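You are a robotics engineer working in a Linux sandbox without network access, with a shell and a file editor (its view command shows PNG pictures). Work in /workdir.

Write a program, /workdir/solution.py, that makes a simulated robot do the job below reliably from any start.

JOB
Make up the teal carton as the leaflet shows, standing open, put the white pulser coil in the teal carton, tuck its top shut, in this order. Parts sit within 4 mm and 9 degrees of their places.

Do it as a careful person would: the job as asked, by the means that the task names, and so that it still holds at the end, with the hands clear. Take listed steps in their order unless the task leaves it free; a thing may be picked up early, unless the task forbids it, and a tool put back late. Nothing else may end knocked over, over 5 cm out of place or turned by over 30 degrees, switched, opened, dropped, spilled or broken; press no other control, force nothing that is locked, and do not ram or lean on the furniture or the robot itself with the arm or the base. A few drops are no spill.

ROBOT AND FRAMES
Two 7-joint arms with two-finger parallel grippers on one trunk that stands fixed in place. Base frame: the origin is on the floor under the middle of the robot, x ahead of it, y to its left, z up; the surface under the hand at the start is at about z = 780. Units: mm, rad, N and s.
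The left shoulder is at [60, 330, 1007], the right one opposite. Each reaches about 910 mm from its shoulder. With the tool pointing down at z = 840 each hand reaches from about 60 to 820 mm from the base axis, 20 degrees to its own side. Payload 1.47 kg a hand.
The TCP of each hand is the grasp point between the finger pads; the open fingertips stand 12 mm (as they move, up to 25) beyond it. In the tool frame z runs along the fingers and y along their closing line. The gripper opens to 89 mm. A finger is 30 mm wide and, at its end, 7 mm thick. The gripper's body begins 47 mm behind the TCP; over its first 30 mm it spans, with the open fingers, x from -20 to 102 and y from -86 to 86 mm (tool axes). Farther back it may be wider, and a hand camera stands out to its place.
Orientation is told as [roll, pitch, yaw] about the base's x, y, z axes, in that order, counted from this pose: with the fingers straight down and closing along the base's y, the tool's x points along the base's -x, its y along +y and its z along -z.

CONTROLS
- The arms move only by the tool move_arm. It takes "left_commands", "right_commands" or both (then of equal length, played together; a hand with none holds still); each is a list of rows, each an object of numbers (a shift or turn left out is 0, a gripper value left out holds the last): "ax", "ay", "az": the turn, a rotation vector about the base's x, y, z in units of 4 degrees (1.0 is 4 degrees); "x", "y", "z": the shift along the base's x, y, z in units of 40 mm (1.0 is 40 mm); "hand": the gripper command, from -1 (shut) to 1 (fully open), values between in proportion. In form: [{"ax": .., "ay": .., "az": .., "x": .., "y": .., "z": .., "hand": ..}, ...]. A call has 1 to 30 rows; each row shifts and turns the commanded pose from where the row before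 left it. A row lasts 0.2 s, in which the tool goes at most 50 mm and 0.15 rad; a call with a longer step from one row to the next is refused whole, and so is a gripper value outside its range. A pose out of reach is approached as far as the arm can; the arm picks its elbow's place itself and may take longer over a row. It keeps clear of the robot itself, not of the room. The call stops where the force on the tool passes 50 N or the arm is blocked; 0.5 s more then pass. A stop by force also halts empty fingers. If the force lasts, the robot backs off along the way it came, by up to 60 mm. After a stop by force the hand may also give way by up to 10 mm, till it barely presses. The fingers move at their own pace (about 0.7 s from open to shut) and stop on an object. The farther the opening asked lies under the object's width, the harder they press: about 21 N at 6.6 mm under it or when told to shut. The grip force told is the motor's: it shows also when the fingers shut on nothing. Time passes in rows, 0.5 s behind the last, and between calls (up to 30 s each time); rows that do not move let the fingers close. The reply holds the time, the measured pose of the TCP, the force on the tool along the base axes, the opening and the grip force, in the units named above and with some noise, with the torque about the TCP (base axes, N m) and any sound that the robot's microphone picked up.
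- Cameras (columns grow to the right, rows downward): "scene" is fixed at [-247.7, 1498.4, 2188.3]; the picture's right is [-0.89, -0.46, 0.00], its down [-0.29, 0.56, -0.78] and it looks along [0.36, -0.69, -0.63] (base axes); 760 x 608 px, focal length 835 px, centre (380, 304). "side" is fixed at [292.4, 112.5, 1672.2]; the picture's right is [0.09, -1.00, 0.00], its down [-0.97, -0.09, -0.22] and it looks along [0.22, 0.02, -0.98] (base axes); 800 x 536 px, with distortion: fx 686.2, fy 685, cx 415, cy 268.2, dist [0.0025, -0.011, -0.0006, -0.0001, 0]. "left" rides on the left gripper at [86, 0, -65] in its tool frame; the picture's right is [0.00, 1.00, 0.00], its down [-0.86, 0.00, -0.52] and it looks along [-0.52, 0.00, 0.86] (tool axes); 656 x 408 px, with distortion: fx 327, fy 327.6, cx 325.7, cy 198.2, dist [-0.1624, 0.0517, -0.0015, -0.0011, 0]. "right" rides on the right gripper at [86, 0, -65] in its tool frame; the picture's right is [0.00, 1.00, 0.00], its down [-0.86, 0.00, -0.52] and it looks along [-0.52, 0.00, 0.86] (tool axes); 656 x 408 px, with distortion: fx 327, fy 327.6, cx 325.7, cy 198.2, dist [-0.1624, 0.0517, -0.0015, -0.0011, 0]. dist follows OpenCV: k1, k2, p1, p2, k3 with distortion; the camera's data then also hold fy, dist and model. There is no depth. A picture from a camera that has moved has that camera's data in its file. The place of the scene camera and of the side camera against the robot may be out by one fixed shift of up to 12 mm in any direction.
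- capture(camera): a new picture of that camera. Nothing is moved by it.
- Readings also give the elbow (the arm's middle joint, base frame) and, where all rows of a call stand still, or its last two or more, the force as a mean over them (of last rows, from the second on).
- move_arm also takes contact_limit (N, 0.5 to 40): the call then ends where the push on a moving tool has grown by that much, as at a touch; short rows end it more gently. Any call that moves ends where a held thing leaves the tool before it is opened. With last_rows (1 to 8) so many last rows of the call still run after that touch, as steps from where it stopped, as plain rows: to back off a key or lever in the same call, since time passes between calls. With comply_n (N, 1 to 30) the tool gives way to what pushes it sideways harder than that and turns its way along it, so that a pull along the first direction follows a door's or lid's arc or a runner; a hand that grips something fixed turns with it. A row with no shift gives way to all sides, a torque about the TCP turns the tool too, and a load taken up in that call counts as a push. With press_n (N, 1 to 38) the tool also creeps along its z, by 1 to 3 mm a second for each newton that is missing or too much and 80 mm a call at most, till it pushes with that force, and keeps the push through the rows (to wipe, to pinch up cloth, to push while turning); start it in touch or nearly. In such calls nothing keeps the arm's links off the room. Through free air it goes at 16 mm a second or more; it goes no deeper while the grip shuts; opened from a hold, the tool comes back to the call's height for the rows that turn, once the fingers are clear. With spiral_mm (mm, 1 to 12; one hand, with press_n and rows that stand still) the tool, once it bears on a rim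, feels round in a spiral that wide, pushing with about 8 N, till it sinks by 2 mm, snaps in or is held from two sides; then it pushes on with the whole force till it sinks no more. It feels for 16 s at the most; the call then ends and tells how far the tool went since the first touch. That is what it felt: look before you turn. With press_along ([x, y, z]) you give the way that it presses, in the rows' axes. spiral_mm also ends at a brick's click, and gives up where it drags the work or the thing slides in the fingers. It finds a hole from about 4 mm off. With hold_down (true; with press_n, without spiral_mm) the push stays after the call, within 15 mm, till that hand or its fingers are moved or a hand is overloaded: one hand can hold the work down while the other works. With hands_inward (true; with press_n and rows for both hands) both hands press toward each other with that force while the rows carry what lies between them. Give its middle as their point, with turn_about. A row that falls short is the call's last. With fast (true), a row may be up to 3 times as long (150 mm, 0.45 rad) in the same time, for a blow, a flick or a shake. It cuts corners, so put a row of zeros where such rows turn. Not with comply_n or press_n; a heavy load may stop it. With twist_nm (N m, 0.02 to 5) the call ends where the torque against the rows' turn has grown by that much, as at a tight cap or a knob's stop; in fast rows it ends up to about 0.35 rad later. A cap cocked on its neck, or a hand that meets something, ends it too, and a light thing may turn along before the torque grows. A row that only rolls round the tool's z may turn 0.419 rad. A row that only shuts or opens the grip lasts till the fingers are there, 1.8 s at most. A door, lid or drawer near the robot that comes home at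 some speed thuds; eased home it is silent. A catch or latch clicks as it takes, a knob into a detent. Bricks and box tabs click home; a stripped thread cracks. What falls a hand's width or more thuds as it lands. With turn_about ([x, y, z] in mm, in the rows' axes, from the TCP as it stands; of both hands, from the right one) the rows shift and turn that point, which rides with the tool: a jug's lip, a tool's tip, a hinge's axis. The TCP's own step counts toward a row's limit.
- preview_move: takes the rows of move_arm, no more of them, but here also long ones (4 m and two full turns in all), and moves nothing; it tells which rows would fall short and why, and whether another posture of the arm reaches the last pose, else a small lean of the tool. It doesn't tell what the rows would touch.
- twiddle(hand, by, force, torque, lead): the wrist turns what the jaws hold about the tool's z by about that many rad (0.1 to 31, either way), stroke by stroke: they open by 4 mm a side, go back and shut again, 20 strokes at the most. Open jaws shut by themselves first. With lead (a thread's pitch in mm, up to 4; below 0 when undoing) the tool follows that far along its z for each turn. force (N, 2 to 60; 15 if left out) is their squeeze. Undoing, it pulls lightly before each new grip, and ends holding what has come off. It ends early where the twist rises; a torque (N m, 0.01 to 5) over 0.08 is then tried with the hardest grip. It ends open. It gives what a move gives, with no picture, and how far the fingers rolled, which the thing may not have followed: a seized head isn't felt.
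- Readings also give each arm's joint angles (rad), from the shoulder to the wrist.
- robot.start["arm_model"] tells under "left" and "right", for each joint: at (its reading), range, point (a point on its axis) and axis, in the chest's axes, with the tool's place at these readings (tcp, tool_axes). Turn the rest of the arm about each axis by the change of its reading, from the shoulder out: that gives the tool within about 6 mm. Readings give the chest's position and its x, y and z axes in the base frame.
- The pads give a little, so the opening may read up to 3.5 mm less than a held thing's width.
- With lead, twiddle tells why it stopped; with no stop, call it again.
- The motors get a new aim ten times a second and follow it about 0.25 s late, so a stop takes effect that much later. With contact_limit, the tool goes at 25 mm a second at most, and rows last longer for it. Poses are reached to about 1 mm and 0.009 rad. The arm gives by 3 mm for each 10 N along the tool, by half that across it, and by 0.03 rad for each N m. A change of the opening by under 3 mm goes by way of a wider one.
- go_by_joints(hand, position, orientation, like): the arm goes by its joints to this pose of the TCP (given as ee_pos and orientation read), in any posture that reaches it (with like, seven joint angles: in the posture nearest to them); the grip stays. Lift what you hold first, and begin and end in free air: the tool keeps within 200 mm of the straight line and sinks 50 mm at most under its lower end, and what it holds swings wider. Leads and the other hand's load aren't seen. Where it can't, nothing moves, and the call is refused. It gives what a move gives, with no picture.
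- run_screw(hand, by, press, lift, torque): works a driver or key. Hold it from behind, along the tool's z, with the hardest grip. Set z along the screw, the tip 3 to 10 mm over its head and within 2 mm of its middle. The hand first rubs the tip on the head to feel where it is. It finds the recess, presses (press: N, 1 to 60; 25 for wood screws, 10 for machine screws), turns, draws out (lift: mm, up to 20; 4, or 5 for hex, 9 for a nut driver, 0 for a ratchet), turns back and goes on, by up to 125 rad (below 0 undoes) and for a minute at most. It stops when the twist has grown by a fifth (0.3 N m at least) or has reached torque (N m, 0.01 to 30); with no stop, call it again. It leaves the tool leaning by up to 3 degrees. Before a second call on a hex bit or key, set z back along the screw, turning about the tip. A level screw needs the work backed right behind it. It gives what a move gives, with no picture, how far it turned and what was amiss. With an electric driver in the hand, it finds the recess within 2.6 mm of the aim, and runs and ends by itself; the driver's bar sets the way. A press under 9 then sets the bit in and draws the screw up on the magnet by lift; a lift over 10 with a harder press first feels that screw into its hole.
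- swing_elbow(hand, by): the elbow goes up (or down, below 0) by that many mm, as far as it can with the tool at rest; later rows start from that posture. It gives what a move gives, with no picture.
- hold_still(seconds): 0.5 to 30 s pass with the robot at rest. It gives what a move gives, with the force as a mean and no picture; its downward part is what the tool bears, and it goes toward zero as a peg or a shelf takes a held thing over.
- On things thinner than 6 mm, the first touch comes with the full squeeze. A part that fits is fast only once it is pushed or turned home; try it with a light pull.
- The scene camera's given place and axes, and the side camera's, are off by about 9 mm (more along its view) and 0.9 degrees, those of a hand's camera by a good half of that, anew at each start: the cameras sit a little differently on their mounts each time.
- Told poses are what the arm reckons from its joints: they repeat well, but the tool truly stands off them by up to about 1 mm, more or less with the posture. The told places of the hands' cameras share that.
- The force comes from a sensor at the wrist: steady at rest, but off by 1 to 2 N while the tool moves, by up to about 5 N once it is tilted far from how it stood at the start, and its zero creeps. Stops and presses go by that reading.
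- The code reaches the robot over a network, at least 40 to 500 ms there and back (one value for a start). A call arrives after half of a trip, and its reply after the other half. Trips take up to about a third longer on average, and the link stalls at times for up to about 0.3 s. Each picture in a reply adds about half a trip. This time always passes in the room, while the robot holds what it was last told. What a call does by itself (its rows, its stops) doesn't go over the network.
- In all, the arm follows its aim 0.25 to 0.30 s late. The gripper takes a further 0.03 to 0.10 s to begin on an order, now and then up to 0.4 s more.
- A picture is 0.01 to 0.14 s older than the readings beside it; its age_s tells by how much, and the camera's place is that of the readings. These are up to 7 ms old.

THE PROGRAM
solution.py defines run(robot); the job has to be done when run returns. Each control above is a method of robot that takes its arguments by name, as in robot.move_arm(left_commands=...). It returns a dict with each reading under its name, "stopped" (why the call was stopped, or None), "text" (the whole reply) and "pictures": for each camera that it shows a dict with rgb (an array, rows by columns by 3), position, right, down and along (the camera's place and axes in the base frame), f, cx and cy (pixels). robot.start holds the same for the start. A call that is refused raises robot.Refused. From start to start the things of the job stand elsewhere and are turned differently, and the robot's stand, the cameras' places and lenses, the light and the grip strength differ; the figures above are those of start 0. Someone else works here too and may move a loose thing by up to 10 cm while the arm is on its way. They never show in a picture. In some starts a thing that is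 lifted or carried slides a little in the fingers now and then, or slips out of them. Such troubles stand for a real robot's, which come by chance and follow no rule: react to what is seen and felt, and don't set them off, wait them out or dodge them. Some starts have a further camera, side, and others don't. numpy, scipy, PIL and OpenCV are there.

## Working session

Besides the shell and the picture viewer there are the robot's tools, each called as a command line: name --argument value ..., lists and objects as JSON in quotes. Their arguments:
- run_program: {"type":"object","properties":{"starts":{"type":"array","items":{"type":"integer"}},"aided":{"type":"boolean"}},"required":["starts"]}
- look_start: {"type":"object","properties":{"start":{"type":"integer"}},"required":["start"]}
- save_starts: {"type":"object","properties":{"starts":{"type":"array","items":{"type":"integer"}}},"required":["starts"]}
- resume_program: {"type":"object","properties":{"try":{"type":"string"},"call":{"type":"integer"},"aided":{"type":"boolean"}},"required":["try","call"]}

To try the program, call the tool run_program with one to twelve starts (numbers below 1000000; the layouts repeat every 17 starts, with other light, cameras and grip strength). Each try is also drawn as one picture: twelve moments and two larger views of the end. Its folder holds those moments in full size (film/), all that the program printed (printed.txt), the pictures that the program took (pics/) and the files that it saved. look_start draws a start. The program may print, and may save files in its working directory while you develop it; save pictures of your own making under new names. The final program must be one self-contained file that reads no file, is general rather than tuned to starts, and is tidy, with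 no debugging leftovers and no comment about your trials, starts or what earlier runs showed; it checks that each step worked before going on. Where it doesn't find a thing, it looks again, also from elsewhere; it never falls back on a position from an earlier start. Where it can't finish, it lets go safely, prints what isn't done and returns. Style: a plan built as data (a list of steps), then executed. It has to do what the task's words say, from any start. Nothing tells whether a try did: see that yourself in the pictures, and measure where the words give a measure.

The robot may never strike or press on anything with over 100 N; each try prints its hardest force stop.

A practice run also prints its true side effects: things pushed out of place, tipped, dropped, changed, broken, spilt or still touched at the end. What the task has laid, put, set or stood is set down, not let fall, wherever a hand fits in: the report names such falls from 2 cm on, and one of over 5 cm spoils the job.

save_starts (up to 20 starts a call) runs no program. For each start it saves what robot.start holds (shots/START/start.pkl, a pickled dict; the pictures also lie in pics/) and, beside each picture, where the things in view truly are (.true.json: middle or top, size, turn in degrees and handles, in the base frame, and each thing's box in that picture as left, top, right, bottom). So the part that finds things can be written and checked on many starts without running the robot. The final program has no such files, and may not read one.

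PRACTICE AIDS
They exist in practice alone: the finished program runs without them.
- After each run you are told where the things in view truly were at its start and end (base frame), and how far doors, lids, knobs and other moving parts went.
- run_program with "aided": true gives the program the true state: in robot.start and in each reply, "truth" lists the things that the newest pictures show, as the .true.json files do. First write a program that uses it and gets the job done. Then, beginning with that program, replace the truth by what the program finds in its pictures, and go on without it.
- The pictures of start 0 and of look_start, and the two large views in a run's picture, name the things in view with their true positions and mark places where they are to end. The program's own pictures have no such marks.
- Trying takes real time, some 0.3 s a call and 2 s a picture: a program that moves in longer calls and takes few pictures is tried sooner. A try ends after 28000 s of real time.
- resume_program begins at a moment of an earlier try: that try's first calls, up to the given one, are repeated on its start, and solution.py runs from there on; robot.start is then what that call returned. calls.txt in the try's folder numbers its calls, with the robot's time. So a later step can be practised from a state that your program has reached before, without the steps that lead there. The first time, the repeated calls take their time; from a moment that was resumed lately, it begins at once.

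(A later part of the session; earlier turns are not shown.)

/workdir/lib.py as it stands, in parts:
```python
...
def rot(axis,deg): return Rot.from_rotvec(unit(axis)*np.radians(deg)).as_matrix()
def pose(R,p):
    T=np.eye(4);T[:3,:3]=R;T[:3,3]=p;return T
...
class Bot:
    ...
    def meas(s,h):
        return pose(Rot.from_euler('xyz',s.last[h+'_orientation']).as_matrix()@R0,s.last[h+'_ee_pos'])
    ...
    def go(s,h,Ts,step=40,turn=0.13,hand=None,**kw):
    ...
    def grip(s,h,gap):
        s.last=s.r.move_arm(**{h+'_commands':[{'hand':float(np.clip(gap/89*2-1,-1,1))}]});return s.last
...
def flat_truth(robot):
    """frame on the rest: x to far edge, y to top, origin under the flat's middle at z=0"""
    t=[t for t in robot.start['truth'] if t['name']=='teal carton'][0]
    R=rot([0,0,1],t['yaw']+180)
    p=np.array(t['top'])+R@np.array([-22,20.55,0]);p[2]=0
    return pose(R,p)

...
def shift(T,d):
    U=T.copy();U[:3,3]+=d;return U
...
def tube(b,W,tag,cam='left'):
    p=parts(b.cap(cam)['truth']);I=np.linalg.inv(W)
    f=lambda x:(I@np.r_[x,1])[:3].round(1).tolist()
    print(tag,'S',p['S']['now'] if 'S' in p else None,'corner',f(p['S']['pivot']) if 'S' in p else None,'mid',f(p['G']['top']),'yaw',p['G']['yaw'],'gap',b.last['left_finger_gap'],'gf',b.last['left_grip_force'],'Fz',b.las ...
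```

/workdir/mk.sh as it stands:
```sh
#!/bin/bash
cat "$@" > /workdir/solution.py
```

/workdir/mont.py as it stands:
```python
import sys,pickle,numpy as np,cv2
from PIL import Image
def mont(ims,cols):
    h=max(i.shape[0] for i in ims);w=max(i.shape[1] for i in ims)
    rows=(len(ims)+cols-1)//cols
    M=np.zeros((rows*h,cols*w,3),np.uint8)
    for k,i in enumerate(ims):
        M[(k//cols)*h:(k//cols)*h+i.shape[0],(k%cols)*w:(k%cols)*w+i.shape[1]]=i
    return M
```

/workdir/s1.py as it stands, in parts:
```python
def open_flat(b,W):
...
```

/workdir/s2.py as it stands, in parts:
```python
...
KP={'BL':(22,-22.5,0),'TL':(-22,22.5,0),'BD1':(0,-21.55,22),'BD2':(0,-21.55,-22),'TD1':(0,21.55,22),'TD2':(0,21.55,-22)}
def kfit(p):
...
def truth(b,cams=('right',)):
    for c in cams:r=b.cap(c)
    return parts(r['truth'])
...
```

run_program --starts '[10,1,2,3,6,12]' --aided true

```text
start 10: the program ran to its end; ended at 74 s after 41 calls; force stops 0; side effects: white coil is still touched; picture: runs/028_start10/film.png
truly, at the start (base frame, mm): white pulser coil middle [540.0, 52.0, 790.0], turned 23.0 degrees; teal carton top [554.0, 163.0, 819.0], turned 170.0 degrees; back box flap middle [565.0, -244.0, 915.0], turned to -18.0 degrees (shut 90.0, open -18.0); top lid middle [522.0, 235.0, 802.0], turned to 0.0 degrees (shut 90.0, open 0.0); top tuck middle [527.0, 262.0, 802.0], turned to 0.0 degrees (shut 90.0, open 0.0); carton panel middle [514.0, 191.0, 802.0], turned to 6.0 degrees (shut 0.0, open 90.0); side panel middle [514.0, 191.0, 799.0], turned to 6.0 degrees (shut 0.0, open 90.0); bottom label-side dust flap middle [507.0, 160.0, 799.0], turned to -0.0 degrees (shut 90.0, open 0.0); top far-side dust flap middle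 [562.0, 215.0, 800.0], turned to 0.0 degrees (shut 90.0, open 0.0); carton panel middle [558.0, 183.0, 800.0], turned to 6.0 degrees (shut 0.0, open 90.0); blank rest middle [539.0, 187.0, 789.0], turned -100.0 degrees; bottom far-side dust flap middle [553.0, 151.0, 799.0], turned to 0.0 degrees (shut 90.0, open 0.0); bottom tuck middle [544.0, 112.0, 796.0], turned to -0.0 degrees (shut 90.0, open 0.0); bottom lid middle [549.0, 140.0, 796.0], turned to -0.0 degrees (shut 90.0, open 0.0); left box flap middle [456.0, -330.0, 912.0], turned to -18.0 degrees (shut 90.0, open -18.0); sealed carton middle [495.0, -283.0, 850.0], turned 0.0 degrees
truly, at the end (base frame, mm): teal carton middle [557.0, 183.0, 796.0], turned 170.0 degrees; white pulser coil middle [479.0, 60.0, 880.0], turned 53.0 degrees; teal carton top [554.0, 163.0, 819.0], turned 170.0 degrees; bottom tuck middle [544.0, 112.0, 796.0], turned to -0.0 degrees (shut 90.0, open 0.0); bottom label-side dust flap middle [507.0, 160.0, 799.0], turned to -0.0 degrees (shut 90.0, open 0.0); bottom lid middle [549.0, 140.0, 796.0], turned to -0.0 degrees (shut 90.0, open 0.0); bottom far-side dust flap middle [553.0, 151.0, 799.0], turned to 0.0 degrees (shut 90.0, open 0.0); carton panel middle [514.0, 191.0, 802.0], turned to 6.0 degrees (shut 0.0, open 90.0); carton panel middle [558.0, 183.0, 800.0], turned to 6.0 degrees (shut 0.0, open 90.0); blank rest middle [539.0, 187.0, 789.0], turned -100.0 degrees; top far-side dust flap middle [562.0, 215.0, 800.0], turned to 0.0 degrees (shut 90.0, open 0.0); top lid middle [522.0, 235.0, 802.0], turned to 0.0 degrees (shut 90.0, open 0.0); top tuck middle [527.0, 262.0, 802.0], turned to 0.0 degrees (shut 90.0, open 0.0); carton leaflet middle [741.0, 43.0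, 913.0], turned -88.0 degrees; back box flap middle [565.0, -244.0, 915.0], turned to -18.0 degrees (shut 90.0, open -18.0); sealed carton middle [495.0, -283.0, 850.0], turned 0.0 degrees
truly, parts that move: back box flap turns from 90 (shut) to -18 (open) degrees: -18 at the start, -18 to -18 on the way, -18 at the end; top lid turns from 90 (shut) to 0 (open) degrees: 0 at the start, 0 to 0 on the way, 0 at the end; top tuck turns from 90 (shut) to 0 (open) degrees: 0 at the start, 0 to 0 on the way, 0 at the end; carton panel turns from 0 (shut) to 90 (open) degrees: 6 at the start, 6 to 6 on the way, 6 at the end; side panel turns from 0 (shut) to 90 (open) degrees: 6 at the start, 6 to 6 on the way, 6 at the end; bottom label-side dust flap turns from 90 (shut) to 0 (open) degrees: -0 at the start, -0 to -0 on the way, -0 at the end; top far-side dust flap turns from 90 (shut) to 0 (open) degrees: 0 at the start, 0 to 0 on the way, 0 at the end; carton panel turns from 0 (shut) to 90 (open) degrees: 6 at the start, 6 to 6 on the way, 6 at the end
grip 18.1 [ 0.6  0.5 20.8] tilt 0 gap 24.0 18.3 [0.0, 0.1, 0.2]
weight [0.0, 0.1, -0.4]

start 1: the program ran to its end; ended at 56 s after 41 calls; force stops 0; side effects: white coil is still touched; picture: runs/028_start1/film.png
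truly, at the start (base frame, mm): white pulser coil middle [534.0, -44.0, 790.0], turned 138.0 degrees; teal carton top [547.0, 56.0, 819.0], turned -180.0 degrees; top tuck middle [503.0, 149.0, 802.0], turned to 0.0 degrees (shut 90.0, open 0.0); top lid middle [503.0, 121.0, 802.0], turned to 0.0 degrees (shut 90.0, open 0.0); carton panel middle [503.0, 76.0, 802.0], turned to 6.0 degrees (shut 0.0, open 90.0); side panel middle [503.0, 76.0, 799.0], turned to 6.0 degrees (shut 0.0, open 90.0); bottom label-side dust flap middle [502.0, 44.0, 799.0], turned to -0.0 degrees (shut 90.0, open 0.0); top far-side dust flap middle [546.0, 109.0, 800.0], turned to 0.0 degrees (shut 90.0, open 0.0); carton panel middle [547.0, 77.0, 800.0], turned to 6.0 degrees (shut 0.0, open 90.0); blank rest middle [528.0, 77.0, 789.0], turned -90.0 degrees; back box flap middle [565.0, -344.0, 915.0], turned to -18.0 degrees (shut 90.0, open -18.0); bottom far-side dust flap middle [549.0, 44.0, 799.0], turned to 0.0 degrees (shut 90.0, open 0.0); bottom lid middle [547.0, 32.0, 796.0], turned to -0.0 degrees (shut 90.0, open 0.0); bottom tuck middle [548.0, 5.0, 796.0], turned to -0.0 degrees (shut 90.0, open 0.0); left box flap middle [456.0, -430.0, 912.0], turned to -18.0 degrees (shut 90.0, open -18.0); sealed carton middle [495.0, -383.0, 850.0], turned 0.0 degrees
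truly, at the end (base frame, mm): white pulser coil middle [481.0, 60.0, 881.0], turned 168.0 degrees; teal carton top [547.0, 56.0, 819.0], turned -180.0 degrees; carton panel middle [503.0, 76.0, 802.0], turned to 6.0 degrees (shut 0.0, open 90.0); bottom label-side dust flap middle [502.0, 44.0, 799.0], turned to -0.0 degrees (shut 90.0, open 0.0); side panel middle [503.0, 76.0, 799.0], turned to 6.0 degrees (shut 0.0, open 90.0); top lid middle [503.0, 121.0, 802.0], turned to 0.0 degrees (shut 90.0, open 0.0); carton panel middle [547.0, 77.0, 800.0], turned to 6.0 degrees (shut 0.0, open 90.0); bottom far-side dust flap middle [549.0, 44.0, 799.0], turned to 0.0 degrees (shut 90.0, open 0.0); blank rest middle [528.0, 77.0, 789.0], turned -90.0 degrees; bottom lid middle [547.0, 32.0, 796.0], turned to -0.0 degrees (shut 90.0, open 0.0); top far-side dust flap middle [546.0, 109.0, 800.0], turned to 0.0 degrees (shut 90.0, open 0.0); top tuck middle [503.0, 149.0, 802.0], turned to 0.0 degrees (shut 90.0, open 0.0); bottom tuck middle [548.0, 5.0, 796.0], turned to -0.0 degrees (shut 90.0, open 0.0); carton leaflet middle [733.0, -79.0, 913.0], turned -88.0 degrees; back box flap middle [565.0, -344.0, 915.0], turned to -18.0 degrees (shut 90.0, open -18.0); sealed carton middle [495.0, -383.0, 850.0], turned 0.0 degrees
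truly, parts that move: top tuck turns from 90 (shut) to 0 (open) degrees: 0 at the start, 0 to 0 on the way, 0 at the end; top lid turns from 90 (shut) to 0 (open) degrees: 0 at the start, 0 to 0 on the way, 0 at the end; carton panel turns from 0 (shut) to 90 (open) degrees: 6 at the start, 6 to 6 on the way, 6 at the end; side panel turns from 0 (shut) to 90 (open) degrees: 6 at the start, 6 to 6 on the way, 6 at the end; bottom label-side dust flap turns from 90 (shut) to 0 (open) degrees: -0 at the start, -0 to -0 on the way, -0 at the end; top far-side dust flap turns from 90 (shut) to 0 (open) degrees: 0 at the start, 0 to 0 on the way, 0 at the end; carton panel turns from 0 (shut) to 90 (open) degrees: 6 at the start, 6 to 6 on the way, 6 at the end; back box flap turns from 90 (shut) to -18 (open) degrees: -18 at the start, -18 to -18 on the way, -18 at the end
grip 11.2 [ 1.2  0.6 20. ] tilt 1 gap 23.9 22.6 [-0.1, -0.1, 0.0]
weight [0.2, 0.1, -0.4]
h0 16.2 [ 0.6 -0.8 19.3] tilt 0 gap 23.9 22.7 [-0.2, 0.1, -0.1]
a4 49.0 [ 2.2 -0.1 19.5] tilt 0 gap 23.9 22.3 [-0.1, -0.1, -0.2]

start 2: the program ran to its end; ended at 61 s after 41 calls; force stops 0; side effects: white coil is still touched; picture: runs/028_start2/film.png
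truly, at the start (base frame, mm): white pulser coil middle [539.0, -125.0, 790.0], turned 17.0 degrees; teal carton top [524.0, 102.0, 819.0], turned 158.0 degrees; top lid middle [508.0, 179.0, 802.0], turned to 0.0 degrees (shut 90.0, open 0.0); top tuck middle [518.0, 204.0, 802.0], turned to 0.0 degrees (shut 90.0, open 0.0); carton panel middle [491.0, 137.0, 802.0], turned to 6.0 degrees (shut 0.0, open 90.0); side panel middle [491.0, 137.0, 799.0], turned to 6.0 degrees (shut 0.0, open 90.0); bottom label-side dust flap middle [478.0, 108.0, 799.0], turned to -0.0 degrees (shut 90.0, open 0.0); top far-side dust flap middle [543.0, 151.0, 800.0], turned to 0.0 degrees (shut 90.0, open 0.0); back box flap middle [565.0, -244.0, 915.0], turned to -18.0 degrees (shut 90.0, open -18.0); carton panel middle [532.0, 121.0, 800.0], turned to 6.0 degrees (shut 0.0, open 90.0); blank rest middle [514.0, 128.0, 789.0], turned -112.0 degrees; left box flap middle [456.0, -330.0, 912.0], turned to -18.0 degrees (shut 90.0, open -18.0); bottom far-side dust flap middle [521.0, 91.0, 799.0], turned to 0.0 degrees (shut 90.0, open 0.0); bottom lid middle [515.0, 80.0, 796.0], turned to -0.0 degrees (shut 90.0, open 0.0); bottom tuck middle [505.0, 54.0, 796.0], turned to -0.0 degrees (shut 90.0, open 0.0); sealed carton middle [495.0, -283.0, 850.0], turned 0.0 degrees
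truly, at the end (base frame, mm): white pulser coil middle [480.0, 60.0, 880.0], turned 47.0 degrees; teal carton top [524.0, 102.0, 819.0], turned 158.0 degrees; bottom tuck middle [505.0, 54.0, 796.0], turned to -0.0 degrees (shut 90.0, open 0.0); bottom lid middle [515.0, 80.0, 796.0], turned to -0.0 degrees (shut 90.0, open 0.0); bottom label-side dust flap middle [478.0, 108.0, 799.0], turned to -0.0 degrees (shut 90.0, open 0.0); bottom far-side dust flap middle [521.0, 91.0, 799.0], turned to 0.0 degrees (shut 90.0, open 0.0); carton panel middle [491.0, 137.0, 802.0], turned to 6.0 degrees (shut 0.0, open 90.0); side panel middle [491.0, 137.0, 799.0], turned to 6.0 degrees (shut 0.0, open 90.0); carton panel middle [532.0, 121.0, 800.0], turned to 6.0 degrees (shut 0.0, open 90.0); blank rest middle [514.0, 128.0, 789.0], turned -112.0 degrees; top far-side dust flap middle [543.0, 151.0, 800.0], turned to 0.0 degrees (shut 90.0, open 0.0); top lid middle [508.0, 179.0, 802.0], turned to 0.0 degrees (shut 90.0, open 0.0); top tuck middle [518.0, 204.0, 802.0], turned to 0.0 degrees (shut 90.0, open 0.0); carton leaflet middle [735.0, -29.0, 913.0], turned -90.0 degrees; back box flap middle [565.0, -244.0, 915.0], turned to -18.0 degrees (shut 90.0, open -18.0); sealed carton middle [542.0, -283.0, 850.0], turned 0.0 degrees
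truly, parts that move: top lid turns from 90 (shut) to 0 (open) degrees: 0 at the start, 0 to 0 on the way, 0 at the end; top tuck turns from 90 (shut) to 0 (open) degrees: 0 at the start, 0 to 0 on the way, 0 at the end; carton panel turns from 0 (shut) to 90 (open) degrees: 6 at the start, 6 to 6 on the way, 6 at the end; side panel turns from 0 (shut) to 90 (open) degrees: 6 at the start, 6 to 6 on the way, 6 at the end; bottom label-side dust flap turns from 90 (shut) to 0 (open) degrees: -0 at the start, -0 to -0 on the way, -0 at the end; top far-side dust flap turns from 90 (shut) to 0 (open) degrees: 0 at the start, 0 to 0 on the way, 0 at the end; back box flap turns from 90 (shut) to -18 (open) degrees: -18 at the start, -18 to -18 on the way, -18 at the end; carton panel turns from 0 (shut) to 90 (open) degrees: 6 at the start, 6 to 6 on the way, 6 at the end
grip 11.5 [ 0.5 -0.4 19.1] tilt 0 gap 24.0 22.3 [-0.4, 0.0, 0.4]
weight [0.0, -0.2, -0.2]
a2 35.7 [ 1.1  0.8 18.5] tilt 0 gap 24.0 22.8 [-0.1, -0.1, -0.1]
b2 42.7 [ 0.7 -1.6 18.5] tilt 0 gap 24.0 22.6 [-0.1, 0.0, 0.0]
a4 53.9 [ 0.7 -0.2 19.2] tilt 0 gap 24.0 22.3 [0.0, 0.0, 0.0]

start 3: the program ran to its end; ended at 22 s after 17 calls; force stops 0; side effects: none; picture: runs/028_start3/film.png
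truly, at the start (base frame, mm): white pulser coil middle [549.0, -71.0, 790.0], turned -19.0 degrees; teal carton top [588.0, 74.0, 819.0], turned -153.0 degrees; back box flap middle [565.0, -244.0, 915.0], turned to -18.0 degrees (shut 90.0, open -18.0); left box flap middle [456.0, -330.0, 912.0], turned to -18.0 degrees (shut 90.0, open -18.0); top tuck middle [507.0, 137.0, 802.0], turned to 0.0 degrees (shut 90.0, open 0.0); top lid middle [520.0, 113.0, 802.0], turned to 0.0 degrees (shut 90.0, open 0.0); sealed carton middle [495.0, -283.0, 850.0], turned 0.0 degrees; carton panel middle [540.0, 73.0, 802.0], turned to 6.0 degrees (shut 0.0, open 90.0); side panel middle [540.0, 73.0, 799.0], turned to 6.0 degrees (shut 0.0, open 90.0); top far-side dust flap middle [563.0, 121.0, 800.0], turned to 0.0 degrees (shut 90.0, open 0.0); sealed carton middle [542.0, -283.0, 850.0], turned 0.0 degrees; bottom label-side dust flap middle [553.0, 43.0, 799.0], turned to -0.0 degrees (shut 90.0, open 0.0); carton panel middle [579.0, 93.0, 800.0], turned to 6.0 degrees (shut 0.0, open 90.0); sealed carton middle [495.0, -330.0, 850.0], turned 0.0 degrees; blank rest middle [562.0, 84.0, 789.0], turned -63.0 degrees; bottom far-side dust flap middle [594.0, 64.0, 799.0], turned to 0.0 degrees (shut 90.0, open 0.0)
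truly, at the end (base frame, mm): white pulser coil middle [480.0, -7.0, 790.0], turned -17.0 degrees; teal carton top [588.0, 74.0, 819.0], turned -153.0 degrees; carton panel middle [540.0, 73.0, 802.0], turned to 6.0 degrees (shut 0.0, open 90.0); side panel middle [540.0, 73.0, 799.0], turned to 6.0 degrees (shut 0.0, open 90.0); top lid middle [520.0, 113.0, 802.0], turned to 0.0 degrees (shut 90.0, open 0.0); bottom label-side dust flap middle [553.0, 43.0, 799.0], turned to -0.0 degrees (shut 90.0, open 0.0); top tuck middle [507.0, 137.0, 802.0], turned to 0.0 degrees (shut 90.0, open 0.0); top far-side dust flap middle [563.0, 121.0, 800.0], turned to 0.0 degrees (shut 90.0, open 0.0); carton panel middle [579.0, 93.0, 800.0], turned to 6.0 degrees (shut 0.0, open 90.0); blank rest middle [562.0, 84.0, 789.0], turned -63.0 degrees; bottom far-side dust flap middle [594.0, 64.0, 799.0], turned to 0.0 degrees (shut 90.0, open 0.0); bottom lid middle [599.0, 53.0, 796.0], turned to -0.0 degrees (shut 90.0, open 0.0); bottom tuck middle [611.0, 28.0, 796.0], turned to -0.0 degrees (shut 90.0, open 0.0); carton leaflet middle [744.0, 32.0, 913.0], turned -91.0 degrees; back box flap middle [565.0, -244.0, 915.0], turned to -18.0 degrees (shut 90.0, open -18.0); sealed carton middle [635.0, -283.0, 850.0], turned 0.0 degrees
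truly, parts that move: back box flap turns from 90 (shut) to -18 (open) degrees: -18 at the start, -18 to -18 on the way, -18 at the end; left box flap turns from 90 (shut) to -18 (open) degrees: -18 at the start, -18 to -18 on the way, -18 at the end; top tuck turns from 90 (shut) to 0 (open) degrees: 0 at the start, 0 to 0 on the way, 0 at the end; top lid turns from 90 (shut) to 0 (open) degrees: 0 at the start, 0 to 0 on the way, 0 at the end; carton panel turns from 0 (shut) to 90 (open) degrees: 6 at the start, 6 to 6 on the way, 6 at the end; side panel turns from 0 (shut) to 90 (open) degrees: 6 at the start, 6 to 6 on the way, 6 at the end; top far-side dust flap turns from 90 (shut) to 0 (open) degrees: 0 at the start, 0 to 0 on the way, 0 at the end; bottom label-side dust flap turns from 90 (shut) to 0 (open) degrees: -0 at the start, -0 to -0 on the way, -0 at the end
grip 10.5 [-85.8 -37.8  20. ] tilt 0 gap 14.8 0.1 [-0.1, 0.1, 0.3]
lift 11.7 [-85.9 -37.9  79.7] tilt 0 gap 14.8 0.0 [-0.5, 0.2, 0.4]
weight [-0.2, 0.0, 0.1]
a0 15.6 [-42.1 -62.1  99.9] tilt 0 gap 14.8 0.1 [-0.1, 0.1, 0.1]
b0 22.0 [-11.7  65.3 110. ] tilt 0 gap 14.8 0.1 [0.0, -0.3, 0.0]

start 6: the program ran to its end; ended at 69 s after 41 calls; force stops 0; side effects: white coil is still touched; picture: runs/028_start6/film.png
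truly, at the start (base frame, mm): white pulser coil middle [583.0, 18.0, 790.0], turned 40.0 degrees; teal carton top [516.0, 143.0, 819.0], turned 150.0 degrees; back box flap middle [565.0, -194.0, 915.0], turned to -18.0 degrees (shut 90.0, open -18.0); left box flap middle [456.0, -280.0, 912.0], turned to -18.0 degrees (shut 90.0, open -18.0); top tuck middle [524.0, 245.0, 802.0], turned to 0.0 degrees (shut 90.0, open 0.0); sealed carton middle [495.0, -233.0, 850.0], turned 0.0 degrees; top lid middle [510.0, 221.0, 802.0], turned to 0.0 degrees (shut 90.0, open 0.0); sealed carton middle [542.0, -233.0, 850.0], turned 0.0 degrees; carton panel middle [488.0, 183.0, 802.0], turned to 6.0 degrees (shut 0.0, open 90.0); bottom tuck middle [490.0, 98.0, 796.0], turned to -0.0 degrees (shut 90.0, open 0.0); sealed carton middle [588.0, -233.0, 850.0], turned 0.0 degrees; top far-side dust flap middle [541.0, 189.0, 800.0], turned to 0.0 degrees (shut 90.0, open 0.0); sealed carton middle [495.0, -280.0, 850.0], turned 0.0 degrees; bottom label-side dust flap middle [471.0, 155.0, 799.0], turned to -0.0 degrees (shut 90.0, open 0.0); bottom lid middle [504.0, 122.0, 796.0], turned to -0.0 degrees (shut 90.0, open 0.0); bottom far-side dust flap middle [511.0, 132.0, 799.0], turned to 0.0 degrees (shut 90.0, open 0.0)
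truly, at the end (base frame, mm): white pulser coil middle [480.0, 60.0, 880.0], turned 70.0 degrees; teal carton top [516.0, 143.0, 819.0], turned 150.0 degrees; bottom tuck middle [490.0, 98.0, 796.0], turned to -0.0 degrees (shut 90.0, open 0.0); bottom lid middle [504.0, 122.0, 796.0], turned to -0.0 degrees (shut 90.0, open 0.0); bottom far-side dust flap middle [511.0, 132.0, 799.0], turned to 0.0 degrees (shut 90.0, open 0.0); bottom label-side dust flap middle [471.0, 155.0, 799.0], turned to -0.0 degrees (shut 90.0, open 0.0); carton panel middle [526.0, 161.0, 800.0], turned to 6.0 degrees (shut 0.0, open 90.0); carton panel middle [488.0, 183.0, 802.0], turned to 6.0 degrees (shut 0.0, open 90.0); blank rest middle [510.0, 170.0, 789.0], turned -120.0 degrees; top far-side dust flap middle [541.0, 189.0, 800.0], turned to 0.0 degrees (shut 90.0, open 0.0); top lid middle [510.0, 221.0, 802.0], turned to 0.0 degrees (shut 90.0, open 0.0); top tuck middle [524.0, 245.0, 802.0], turned to 0.0 degrees (shut 90.0, open 0.0); carton leaflet middle [735.0, 24.0, 913.0], turned -89.0 degrees; back box flap middle [565.0, -194.0, 915.0], turned to -18.0 degrees (shut 90.0, open -18.0); sealed carton middle [495.0, -233.0, 850.0], turned 0.0 degrees; left box flap middle [456.0, -280.0, 912.0], turned to -18.0 degrees (shut 90.0, open -18.0)
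truly, parts that move: back box flap turns from 90 (shut) to -18 (open) degrees: -18 at the start, -18 to -18 on the way, -18 at the end; left box flap turns from 90 (shut) to -18 (open) degrees: -18 at the start, -18 to -18 on the way, -18 at the end; top tuck turns from 90 (shut) to 0 (open) degrees: 0 at the start, 0 to 0 on the way, 0 at the end; top lid turns from 90 (shut) to 0 (open) degrees: 0 at the start, 0 to 0 on the way, 0 at the end; carton panel turns from 0 (shut) to 90 (open) degrees: 6 at the start, 6 to 6 on the way, 6 at the end; bottom tuck turns from 90 (shut) to 0 (open) degrees: -0 at the start, -0 to -0 on the way, -0 at the end; top far-side dust flap turns from 90 (shut) to 0 (open) degrees: 0 at the start, 0 to 0 on the way, 0 at the end; bottom label-side dust flap turns from 90 (shut) to 0 (open) degrees: -0 at the start, -0 to -0 on the way, -0 at the end
grip 14.6 [ 0.   0.4 19. ] tilt 0 gap 23.9 22.6 [-0.3, -0.2, -0.1]
weight [-0.4, 0.3, -0.6]
h1 31.9 [-1.7  0.1 19.2] tilt 1 gap 23.9 22.3 [-0.2, 0.1, -0.2]
b3 58.9 [-0.2  0.8 18.2] tilt 0 gap 23.9 22.5 [-0.1, -0.3, -0.3]

start 12: the program ran to its end; ended at 50 s after 35 calls; force stops 0; side effects: none; picture: runs/028_start12/film.png
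truly, at the start (base frame, mm): white pulser coil middle [489.0, -49.0, 790.0], turned 49.0 degrees; teal carton top [577.0, 66.0, 819.0], turned -156.0 degrees; back box flap middle [565.0, -344.0, 915.0], turned to -18.0 degrees (shut 90.0, open -18.0); top tuck middle [499.0, 132.0, 802.0], turned to 0.0 degrees (shut 90.0, open 0.0); left box flap middle [456.0, -430.0, 912.0], turned to -18.0 degrees (shut 90.0, open -18.0); sealed carton middle [495.0, -383.0, 850.0], turned 0.0 degrees; top lid middle [511.0, 107.0, 802.0], turned to 0.0 degrees (shut 90.0, open 0.0); sealed carton middle [542.0, -383.0, 850.0], turned 0.0 degrees; bottom label-side dust flap middle [541.0, 36.0, 799.0], turned to -0.0 degrees (shut 90.0, open 0.0); carton panel middle [529.0, 66.0, 802.0], turned to 6.0 degrees (shut 0.0, open 90.0); top far-side dust flap middle [555.0, 113.0, 800.0], turned to 0.0 degrees (shut 90.0, open 0.0); side panel middle [529.0, 66.0, 799.0], turned to 6.0 degrees (shut 0.0, open 90.0); bottom tuck middle [599.0, 19.0, 796.0], turned to -0.0 degrees (shut 90.0, open 0.0); sealed carton middle [588.0, -383.0, 850.0], turned 0.0 degrees; sealed carton middle [495.0, -430.0, 850.0], turned 0.0 degrees; bottom lid middle [587.0, 44.0, 796.0], turned to -0.0 degrees (shut 90.0, open 0.0)
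truly, at the end (base frame, mm): white pulser coil middle [490.0, -3.0, 790.0], turned 66.0 degrees; teal carton top [577.0, 66.0, 819.0], turned -156.0 degrees; carton panel middle [529.0, 66.0, 802.0], turned to 6.0 degrees (shut 0.0, open 90.0); side panel middle [529.0, 66.0, 799.0], turned to 6.0 degrees (shut 0.0, open 90.0); top lid middle [511.0, 107.0, 802.0], turned to 0.0 degrees (shut 90.0, open 0.0); bottom label-side dust flap middle [541.0, 36.0, 799.0], turned to -0.0 degrees (shut 90.0, open 0.0); top tuck middle [499.0, 132.0, 802.0], turned to 0.0 degrees (shut 90.0, open 0.0); top far-side dust flap middle [555.0, 113.0, 800.0], turned to 0.0 degrees (shut 90.0, open 0.0); carton panel middle [569.0, 85.0, 800.0], turned to 6.0 degrees (shut 0.0, open 90.0); blank rest middle [552.0, 77.0, 789.0], turned -66.0 degrees; bottom far-side dust flap middle [583.0, 56.0, 799.0], turned to 0.0 degrees (shut 90.0, open 0.0); bottom lid middle [587.0, 44.0, 796.0], turned to -0.0 degrees (shut 90.0, open 0.0); bottom tuck middle [599.0, 19.0, 796.0], turned to -0.0 degrees (shut 90.0, open 0.0); carton leaflet middle [742.0, -74.0, 913.0], turned -91.0 degrees; back box flap middle [565.0, -344.0, 915.0], turned to -18.0 degrees (shut 90.0, open -18.0); sealed carton middle [495.0, -383.0, 850.0], turned 0.0 degrees
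truly, parts that move: back box flap turns from 90 (shut) to -18 (open) degrees: -18 at the start, -18 to -18 on the way, -18 at the end; top tuck turns from 90 (shut) to 0 (open) degrees: 0 at the start, 0 to 0 on the way, 0 at the end; left box flap turns from 90 (shut) to -18 (open) degrees: -18 at the start, -18 to -18 on the way, -18 at the end; top lid turns from 90 (shut) to 0 (open) degrees: 0 at the start, 0 to 0 on the way, 0 at the end; bottom label-side dust flap turns from 90 (shut) to 0 (open) degrees: -0 at the start, -0 to -0 on the way, -0 at the end; carton panel turns from 0 (shut) to 90 (open) degrees: 6 at the start, 6 to 6 on the way, 6 at the end; top far-side dust flap turns from 90 (shut) to 0 (open) degrees: 0 at the start, 0 to 0 on the way, 0 at the end; side panel turns from 0 (shut) to 90 (open) degrees: 6 at the start, 6 to 6 on the way, 6 at the end
grip 13.6 [-1.3 -0.7 20.2] tilt 0 gap 24.0 22.4 [0.2, -0.1, 0.1]
weight [0.0, 0.0, -0.3]
a0 18.3 [-0.6 -1.  18.8] tilt 0 gap 24.0 22.1 [-0.6, 0.2, -0.3]
b0 24.9 [-1.   0.6 19.8] tilt 0 gap 24.0 22.6 [0.3, 0.1, -0.2]
a1 26.7 [-0.6 -0.8 19.3] tilt 0 gap 24.0 22.2 [-0.2, -0.2, -0.3]
a3 43.6 [-0.6 -0.1 22.5] tilt 0 gap 24.0 22.3 [-0.5, 0.3, -0.3]
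b3 50.2 [ 59.2 -21.3 110.4] tilt 0 gap 14.8 0.1 [-0.1, -0.1, 0.0]
```

```bash
cd /workdir
cat > exp.py <<'EOF'
def run(robot):
    b=Bot(robot);h='left'
    open_flat(b,flat_truth(robot))
    off=None
    def chk(tag):
        nonlocal off
        p=truth(b,(h,))
        if sum(k in p for k in KP)<3:print(tag,'unseen',b.last[h+'_finger_gap']);return
        H=np.linalg.inv(kfit(p))@b.meas(h);o=np.r_[H[:3,3],np.degrees(np.arcsin(H[1,2]))/2,p['S']['now']/2 if 'S' in p else 45]
        if off is None or np.linalg.norm(o-off)>1.5:print(tag,b.last['clock'],o*[1,1,1,2,2],'gap',b.last[h+'_finger_gap'],b.last[h+'_grip_force']);off=o
    chk('lift');R=b.cmd[h][:3,:3]
    for i in range(14):
        b.go(h,pose(R,[500,0,920]));chk(f'a{i}')
        b.go(h,pose(rot([0,0,1],20)@R,[490,150,900]));chk(f'b{i}')
        if b.last[h+'_finger_gap']<41:break
EOF
./mk.sh lib.py s1.py s2.py exp.py
```

```text
(no output)
```

run_program --starts '[12,10,3]' --aided true

```text
start 12: the program ran to its end; ended at 36 s after 24 calls; force stops 0; side effects: none; picture: runs/029_start12/film.png
truly, at the start (base frame, mm): white pulser coil middle [489.0, -49.0, 790.0], turned 49.0 degrees; teal carton top [577.0, 66.0, 819.0], turned -156.0 degrees; back box flap middle [565.0, -344.0, 915.0], turned to -18.0 degrees (shut 90.0, open -18.0); top tuck middle [499.0, 132.0, 802.0], turned to 0.0 degrees (shut 90.0, open 0.0); left box flap middle [456.0, -430.0, 912.0], turned to -18.0 degrees (shut 90.0, open -18.0); sealed carton middle [495.0, -383.0, 850.0], turned 0.0 degrees; top lid middle [511.0, 107.0, 802.0], turned to 0.0 degrees (shut 90.0, open 0.0); sealed carton middle [542.0, -383.0, 850.0], turned 0.0 degrees; bottom label-side dust flap middle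 [541.0, 36.0, 799.0], turned to -0.0 degrees (shut 90.0, open 0.0); carton panel middle [529.0, 66.0, 802.0], turned to 6.0 degrees (shut 0.0, open 90.0); top far-side dust flap middle [555.0, 113.0, 800.0], turned to 0.0 degrees (shut 90.0, open 0.0); side panel middle [529.0, 66.0, 799.0], turned to 6.0 degrees (shut 0.0, open 90.0); bottom tuck middle [599.0, 19.0, 796.0], turned to -0.0 degrees (shut 90.0, open 0.0); sealed carton middle [588.0, -383.0, 850.0], turned 0.0 degrees; sealed carton middle [495.0, -430.0, 850.0], turned 0.0 degrees; bottom lid middle [587.0, 44.0, 796.0], turned to -0.0 degrees (shut 90.0, open 0.0)
truly, at the end (base frame, mm): white pulser coil middle [489.0, -49.0, 790.0], turned 49.0 degrees; teal carton top [575.0, 66.0, 819.0], turned -156.0 degrees; top tuck middle [498.0, 132.0, 802.0], turned to 0.0 degrees (shut 90.0, open 0.0); top lid middle [509.0, 107.0, 803.0], turned to 0.3 degrees (shut 90.0, open 0.0); top far-side dust flap middle [553.0, 114.0, 801.0], turned to 0.0 degrees (shut 90.0, open 0.0); carton panel middle [527.0, 67.0, 803.0], turned to 8.4 degrees (shut 0.0, open 90.0); side panel middle [527.0, 67.0, 799.0], turned to 8.4 degrees (shut 0.0, open 90.0); carton panel middle [567.0, 85.0, 801.0], turned to 8.4 degrees (shut 0.0, open 90.0); blank rest middle [552.0, 76.0, 789.0], turned -66.0 degrees; bottom label-side dust flap middle [539.0, 37.0, 799.0], turned to -0.0 degrees (shut 90.0, open 0.0); bottom far-side dust flap middle [582.0, 56.0, 801.0], turned to 0.0 degrees (shut 90.0, open 0.0); bottom lid middle [585.0, 44.0, 797.0], turned to -0.3 degrees (shut 90.0, open 0.0); bottom tuck middle [597.0, 19.0, 797.0], turned to -0.0 degrees (shut 90.0, open 0.0); left box flap middle [456.0, -430.0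, 912.0], turned to -18.0 degrees (shut 90.0, open -18.0); back box flap middle [565.0, -344.0, 915.0], turned to -18.0 degrees (shut 90.0, open -18.0); sealed carton middle [495.0, -383.0, 850.0], turned 0.0 degrees
truly, parts that move: back box flap turns from 90 (shut) to -18 (open) degrees: -18 at the start, -18 to -18 on the way, -18 at the end; top tuck turns from 90 (shut) to 0 (open) degrees: 0 at the start, 0 to 0 on the way, 0 at the end; left box flap turns from 90 (shut) to -18 (open) degrees: -18 at the start, -18 to -18 on the way, -18 at the end; top lid turns from 90 (shut) to 0 (open) degrees: 0 at the start, 0 to 0.3 on the way, 0.3 at the end; bottom label-side dust flap turns from 90 (shut) to 0 (open) degrees: -0 at the start, -0 to -0 on the way, -0 at the end; carton panel turns from 0 (shut) to 90 (open) degrees: 6 at the start, 6 to 6 on the way, 6 at the end; top far-side dust flap turns from 90 (shut) to 0 (open) degrees: 0 at the start, 0 to 0 on the way, 0 at the end; side panel turns from 0 (shut) to 90 (open) degrees: 6 at the start, 5.9 to 22.6 on the way, 8.4 at the end
STOP left stopped in row 5 (left hand): the held thing left the tool; the commanded pose is now the measured one
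lift S 8.4 corner [-1.7, -22.1, 797.0] mid [20.2, -19.7, 819.0] yaw -156.0 gap 38.5 gf 0.0 Fz 0.0
lift 32.9 [-39.8 -18.1  70.    0.6   8.4] gap 38.5 0.0
a0 34.5 [-126.9  -78.6   34.3    0.6    8.4] gap 38.5 0.1
b0 36.0 [-96.9  61.5  83.2   1.2   8.4] gap 38.5 0.1

start 10: the program ran to its end; ended at 44 s after 24 calls; force stops 0; side effects: none; picture: runs/029_start10/film.png
truly, at the start (base frame, mm): white pulser coil middle [540.0, 52.0, 790.0], turned 23.0 degrees; teal carton top [554.0, 163.0, 819.0], turned 170.0 degrees; back box flap middle [565.0, -244.0, 915.0], turned to -18.0 degrees (shut 90.0, open -18.0); top lid middle [522.0, 235.0, 802.0], turned to 0.0 degrees (shut 90.0, open 0.0); top tuck middle [527.0, 262.0, 802.0], turned to 0.0 degrees (shut 90.0, open 0.0); carton panel middle [514.0, 191.0, 802.0], turned to 6.0 degrees (shut 0.0, open 90.0); side panel middle [514.0, 191.0, 799.0], turned to 6.0 degrees (shut 0.0, open 90.0); bottom label-side dust flap middle [507.0, 160.0, 799.0], turned to -0.0 degrees (shut 90.0, open 0.0); top far-side dust flap middle [562.0, 215.0, 800.0], turned to 0.0 degrees (shut 90.0, open 0.0); carton panel middle [558.0, 183.0, 800.0], turned to 6.0 degrees (shut 0.0, open 90.0); blank rest middle [539.0, 187.0, 789.0], turned -100.0 degrees; bottom far-side dust flap middle [553.0, 151.0, 799.0], turned to 0.0 degrees (shut 90.0, open 0.0); bottom tuck middle [544.0, 112.0, 796.0], turned to -0.0 degrees (shut 90.0, open 0.0); bottom lid middle [549.0, 140.0, 796.0], turned to -0.0 degrees (shut 90.0, open 0.0); left box flap middle [456.0, -330.0, 912.0], turned to -18.0 degrees (shut 90.0, open -18.0); sealed carton middle [495.0, -283.0, 850.0], turned 0.0 degrees
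truly, at the end (base frame, mm): white pulser coil middle [540.0, 52.0, 790.0], turned 23.0 degrees; teal carton top [576.0, 156.0, 819.0], turned 168.0 degrees; bottom label-side dust flap middle [530.0, 153.0, 800.0], turned to -0.0 degrees (shut 90.0, open 0.0); carton panel middle [538.0, 184.0, 803.0], turned to 8.2 degrees (shut 0.0, open 90.0); side panel middle [537.0, 185.0, 800.0], turned to 8.2 degrees (shut 0.0, open 90.0); blank rest middle [539.0, 187.0, 789.0], turned -100.0 degrees; bottom far-side dust flap middle [575.0, 144.0, 800.0], turned to 0.0 degrees (shut 90.0, open 0.0); bottom lid middle [571.0, 132.0, 796.0], turned to -0.8 degrees (shut 90.0, open 0.0); top lid middle [547.0, 228.0, 803.0], turned to 1.8 degrees (shut 90.0, open 0.0); bottom tuck middle [566.0, 105.0, 796.0], turned to -0.0 degrees (shut 90.0, open 0.0); carton panel middle [581.0, 176.0, 800.0], turned to 8.2 degrees (shut 0.0, open 90.0); top far-side dust flap middle [586.0, 207.0, 801.0], turned to 0.0 degrees (shut 90.0, open 0.0); top tuck middle [552.0, 255.0, 802.0], turned to 0.0 degrees (shut 90.0, open 0.0); left box flap middle [456.0, -330.0, 912.0], turned to -18.0 degrees (shut 90.0, open -18.0); carton leaflet middle [741.0, 43.0, 913.0], turned -88.0 degrees; back box flap middle [565.0, -244.0, 915.0], turned to -18.0 degrees (shut 90.0, open -18.0)
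truly, parts that move: back box flap turns from 90 (shut) to -18 (open) degrees: -18 at the start, -18 to -18 on the way, -18 at the end; top lid turns from 90 (shut) to 0 (open) degrees: 0 at the start, 0 to 1.8 on the way, 1.8 at the end; top tuck turns from 90 (shut) to 0 (open) degrees: 0 at the start, 0 to 0 on the way, 0 at the end; carton panel turns from 0 (shut) to 90 (open) degrees: 6 at the start, 6 to 6 on the way, 6 at the end; side panel turns from 0 (shut) to 90 (open) degrees: 6 at the start, 5.9 to 53.6 on the way, 8.2 at the end; bottom label-side dust flap turns from 90 (shut) to 0 (open) degrees: -0 at the start, -0 to -0 on the way, -0 at the end; top far-side dust flap turns from 90 (shut) to 0 (open) degrees: 0 at the start, 0 to 0 on the way, 0 at the end; carton panel turns from 0 (shut) to 90 (open) degrees: 6 at the start, 6 to 6 on the way, 6 at the end
STOP left stopped in row 4 (left hand): the held thing left the tool; the commanded pose is now the measured one
lift S 8.2 corner [22.9, -25.5, 797.0] mid [44.9, -23.6, 819.0] yaw 168.0 gap 37.6 gf 0.2 Fz 0.5
lift 38.0 [-61.9 -16.1  52.6   1.3   8.2] gap 37.6 0.2
a0 40.9 [ -65.1 -213.2   31.3    1.5    8.2] gap 37.6 0.0
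b0 43.1 [-107.2  -67.5   23.2    2.1    8.2] gap 37.6 0.2

start 3: the program ran to its end; ended at 83 s after 76 calls; force stops 0; side effects: teal carton is still touched; teal carton  back is still touched; picture: runs/029_start3/film.png
truly, at the start (base frame, mm): white pulser coil middle [549.0, -71.0, 790.0], turned -19.0 degrees; teal carton top [588.0, 74.0, 819.0], turned -153.0 degrees; back box flap middle [565.0, -244.0, 915.0], turned to -18.0 degrees (shut 90.0, open -18.0); left box flap middle [456.0, -330.0, 912.0], turned to -18.0 degrees (shut 90.0, open -18.0); top tuck middle [507.0, 137.0, 802.0], turned to 0.0 degrees (shut 90.0, open 0.0); top lid middle [520.0, 113.0, 802.0], turned to 0.0 degrees (shut 90.0, open 0.0); sealed carton middle [495.0, -283.0, 850.0], turned 0.0 degrees; carton panel middle [540.0, 73.0, 802.0], turned to 6.0 degrees (shut 0.0, open 90.0); side panel middle [540.0, 73.0, 799.0], turned to 6.0 degrees (shut 0.0, open 90.0); top far-side dust flap middle [563.0, 121.0, 800.0], turned to 0.0 degrees (shut 90.0, open 0.0); sealed carton middle [542.0, -283.0, 850.0], turned 0.0 degrees; bottom label-side dust flap middle [553.0, 43.0, 799.0], turned to -0.0 degrees (shut 90.0, open 0.0); carton panel middle [579.0, 93.0, 800.0], turned to 6.0 degrees (shut 0.0, open 90.0); sealed carton middle [495.0, -330.0, 850.0], turned 0.0 degrees; blank rest middle [562.0, 84.0, 789.0], turned -63.0 degrees; bottom far-side dust flap middle [594.0, 64.0, 799.0], turned to 0.0 degrees (shut 90.0, open 0.0)
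truly, at the end (base frame, mm): teal carton middle [508.0, 163.0, 882.0], turned 75.0 degrees; white pulser coil middle [549.0, -71.0, 790.0], turned -19.0 degrees; teal carton top [508.0, 133.0, 882.0], turned 75.0 degrees; carton panel middle [493.0, 147.0, 904.0], turned to 91.0 degrees (shut 0.0, open 90.0); carton panel middle [478.0, 130.0, 882.0], turned to 90.9 degrees (shut 0.0, open 90.0); top far-side dust flap middle [468.0, 167.0, 905.0], turned to 0.1 degrees (shut 90.0, open 0.0); bottom far-side dust flap middle [518.0, 126.0, 904.0], turned to 0.1 degrees (shut 90.0, open 0.0); side panel middle [493.0, 147.0, 860.0], turned to 91.0 degrees (shut 0.0, open 90.0); top label-side dust flap middle [470.0, 170.0, 860.0], turned to -0.1 degrees (shut 90.0, open 0.0); top lid middle [445.0, 160.0, 882.0], turned to 0.4 degrees (shut 90.0, open 0.0); bottom label-side dust flap middle [517.0, 124.0, 859.0], turned to -0.1 degrees (shut 90.0, open 0.0); bottom lid middle [541.0, 134.0, 882.0], turned to -0.2 degrees (shut 90.0, open 0.0); top tuck middle [425.0, 179.0, 883.0], turned to 0.0 degrees (shut 90.0, open 0.0); bottom tuck middle [562.0, 115.0, 882.0], turned to -0.0 degrees (shut 90.0, open 0.0); blank rest middle [562.0, 84.0, 789.0], turned -63.0 degrees; left box flap middle [456.0, -330.0, 912.0], turned to -18.0 degrees (shut 90.0, open -18.0)
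truly, parts that move: back box flap turns from 90 (shut) to -18 (open) degrees: -18 at the start, -18 to -18 on the way, -18 at the end; left box flap turns from 90 (shut) to -18 (open) degrees: -18 at the start, -18 to -18 on the way, -18 at the end; top tuck turns from 90 (shut) to 0 (open) degrees: 0 at the start, 0 to 0 on the way, 0 at the end; top lid turns from 90 (shut) to 0 (open) degrees: 0 at the start, 0 to 0.4 on the way, 0.4 at the end; carton panel turns from 0 (shut) to 90 (open) degrees: 6 at the start, 6 to 6 on the way, 6 at the end; side panel turns from 0 (shut) to 90 (open) degrees: 6 at the start, 5.9 to 133.4 on the way, 91 at the end; top far-side dust flap turns from 90 (shut) to 0 (open) degrees: 0 at the start, 0 to 0.1 on the way, 0.1 at the end; bottom label-side dust flap turns from 90 (shut) to 0 (open) degrees: -0 at the start, -0.1 to -0 on the way, -0.1 at the end
lift S 90.5 corner [37.2, -21.6, 836.0] mid [14.4, -20.0, 858.0] yaw 103.0 gap 45.5 gf 22.0 Fz -0.5
lift 36.2 [ -0.6   2.1  18.1 -15.4  90.5] gap 45.5 22.0
```

```bash
cd /workdir && for s in 12 10 3; do head -16 runs/029_start$s/calls.txt | tr '\n' ';'; echo; done; python3 - <<'EOF'
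from mont import *
import glob
ims=[]
for s,box in((12,(380,90,680,330)),(10,(130,150,430,390))):
    fs=sorted(glob.glob(f'runs/029_start{s}/film/*.png'));print([f[-10:] for f in fs])
    for f in fs[3:11]:
        im=np.array(Image.open(f).convert('RGB').crop(box));cv2.putText(im,f[-10:-4],(4,14),0,.5,(255,255,0),1);ims.append(im)
Image.fromarray(mont(ims,4)).save('v/a.png')
EOF
```

```text
1 1.7 s move_arm;2 7.2 s go_by_joints;3 9.6 s move_arm;4 12.1 s move_arm;5 14.5 s move_arm;6 15.6 s move_arm;7 17.4 s move_arm;8 18.9 s move_arm;9 20.1 s move_arm;10 21.7 s hold_still;11 22.6 s move_arm;12 23.9 s move_arm;13 25.0 s move_arm;14 26.2 s move_arm;15 28.8 s hold_still;16 30.0 s move_arm;
1 2.5 s move_arm;2 8.7 s go_by_joints;3 10.8 s move_arm;4 13.4 s move_arm;5 16.1 s move_arm;6 17.4 s move_arm;7 19.2 s move_arm;8 21.2 s move_arm;9 22.6 s move_arm;10 24.5 s hold_still;11 26.1 s move_arm;12 27.7 s move_arm;13 28.9 s move_arm;14 30.2 s move_arm;15 33.0 s hold_still;16 34.7 s move_arm;
1 1.8 s move_arm;2 7.4 s go_by_joints;3 9.8 s move_arm;4 12.2 s move_arm;5 14.6 s move_arm;6 15.6 s move_arm;7 17.2 s move_arm;8 18.6 s move_arm;9 24.2 s move_arm;10 25.7 s hold_still;11 26.5 s move_arm;12 27.3 s move_arm;13 28.3 s move_arm;14 29.3 s move_arm;15 31.9 s hold_still;16 33.1 s move_arm;
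['/00_0s.png', '/01_7s.png', '/02_7s.png', '03_14s.png', '04_14s.png', '05_20s.png', '06_20s.png', '07_26s.png', '08_26s.png', '09_31s.png', '10_31s.png', '11_36s.png']
['/00_0s.png', '/01_9s.png', '/02_9s.png', '03_16s.png', '04_21s.png', '05_28s.png', '06_28s.png', '07_33s.png', '08_38s.png', '09_43s.png', '10_43s.png', '11_44s.png']
```

View /workdir/v/a.png

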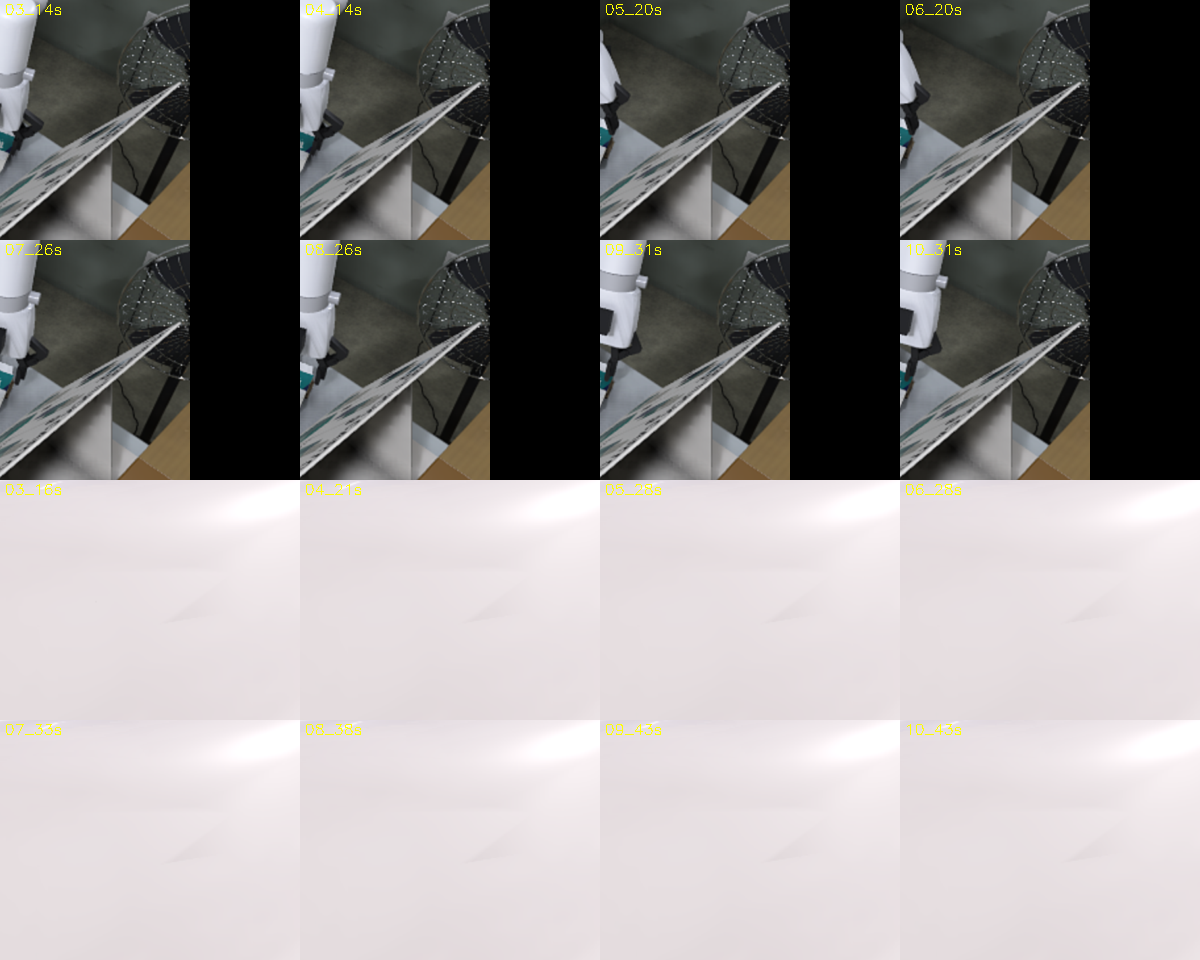

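```bash
cd /workdir && cat > exp.py <<'EOF'
def run(robot):
    b=Bot(robot);h='left'
    R=rot([0,0,1],24);p=np.array([577,66,0.])+R@np.array([-22,20.55,0]);W=pose(R,p)
    print((np.linalg.inv(W)@b.meas(h))[:3,3]);tube(b,W,'pre')
    b.grip(h,80);tube(b,W,'g80')
    T=b.meas(h)
    for dz in (3,6,9,12,16,20,25):
        b.go(h,shift(T,[0,0,dz]),step=6);tube(b,W,dz)
EOF
./mk.sh lib.py s1.py s2.py exp.py
```

```text
(no output)
```

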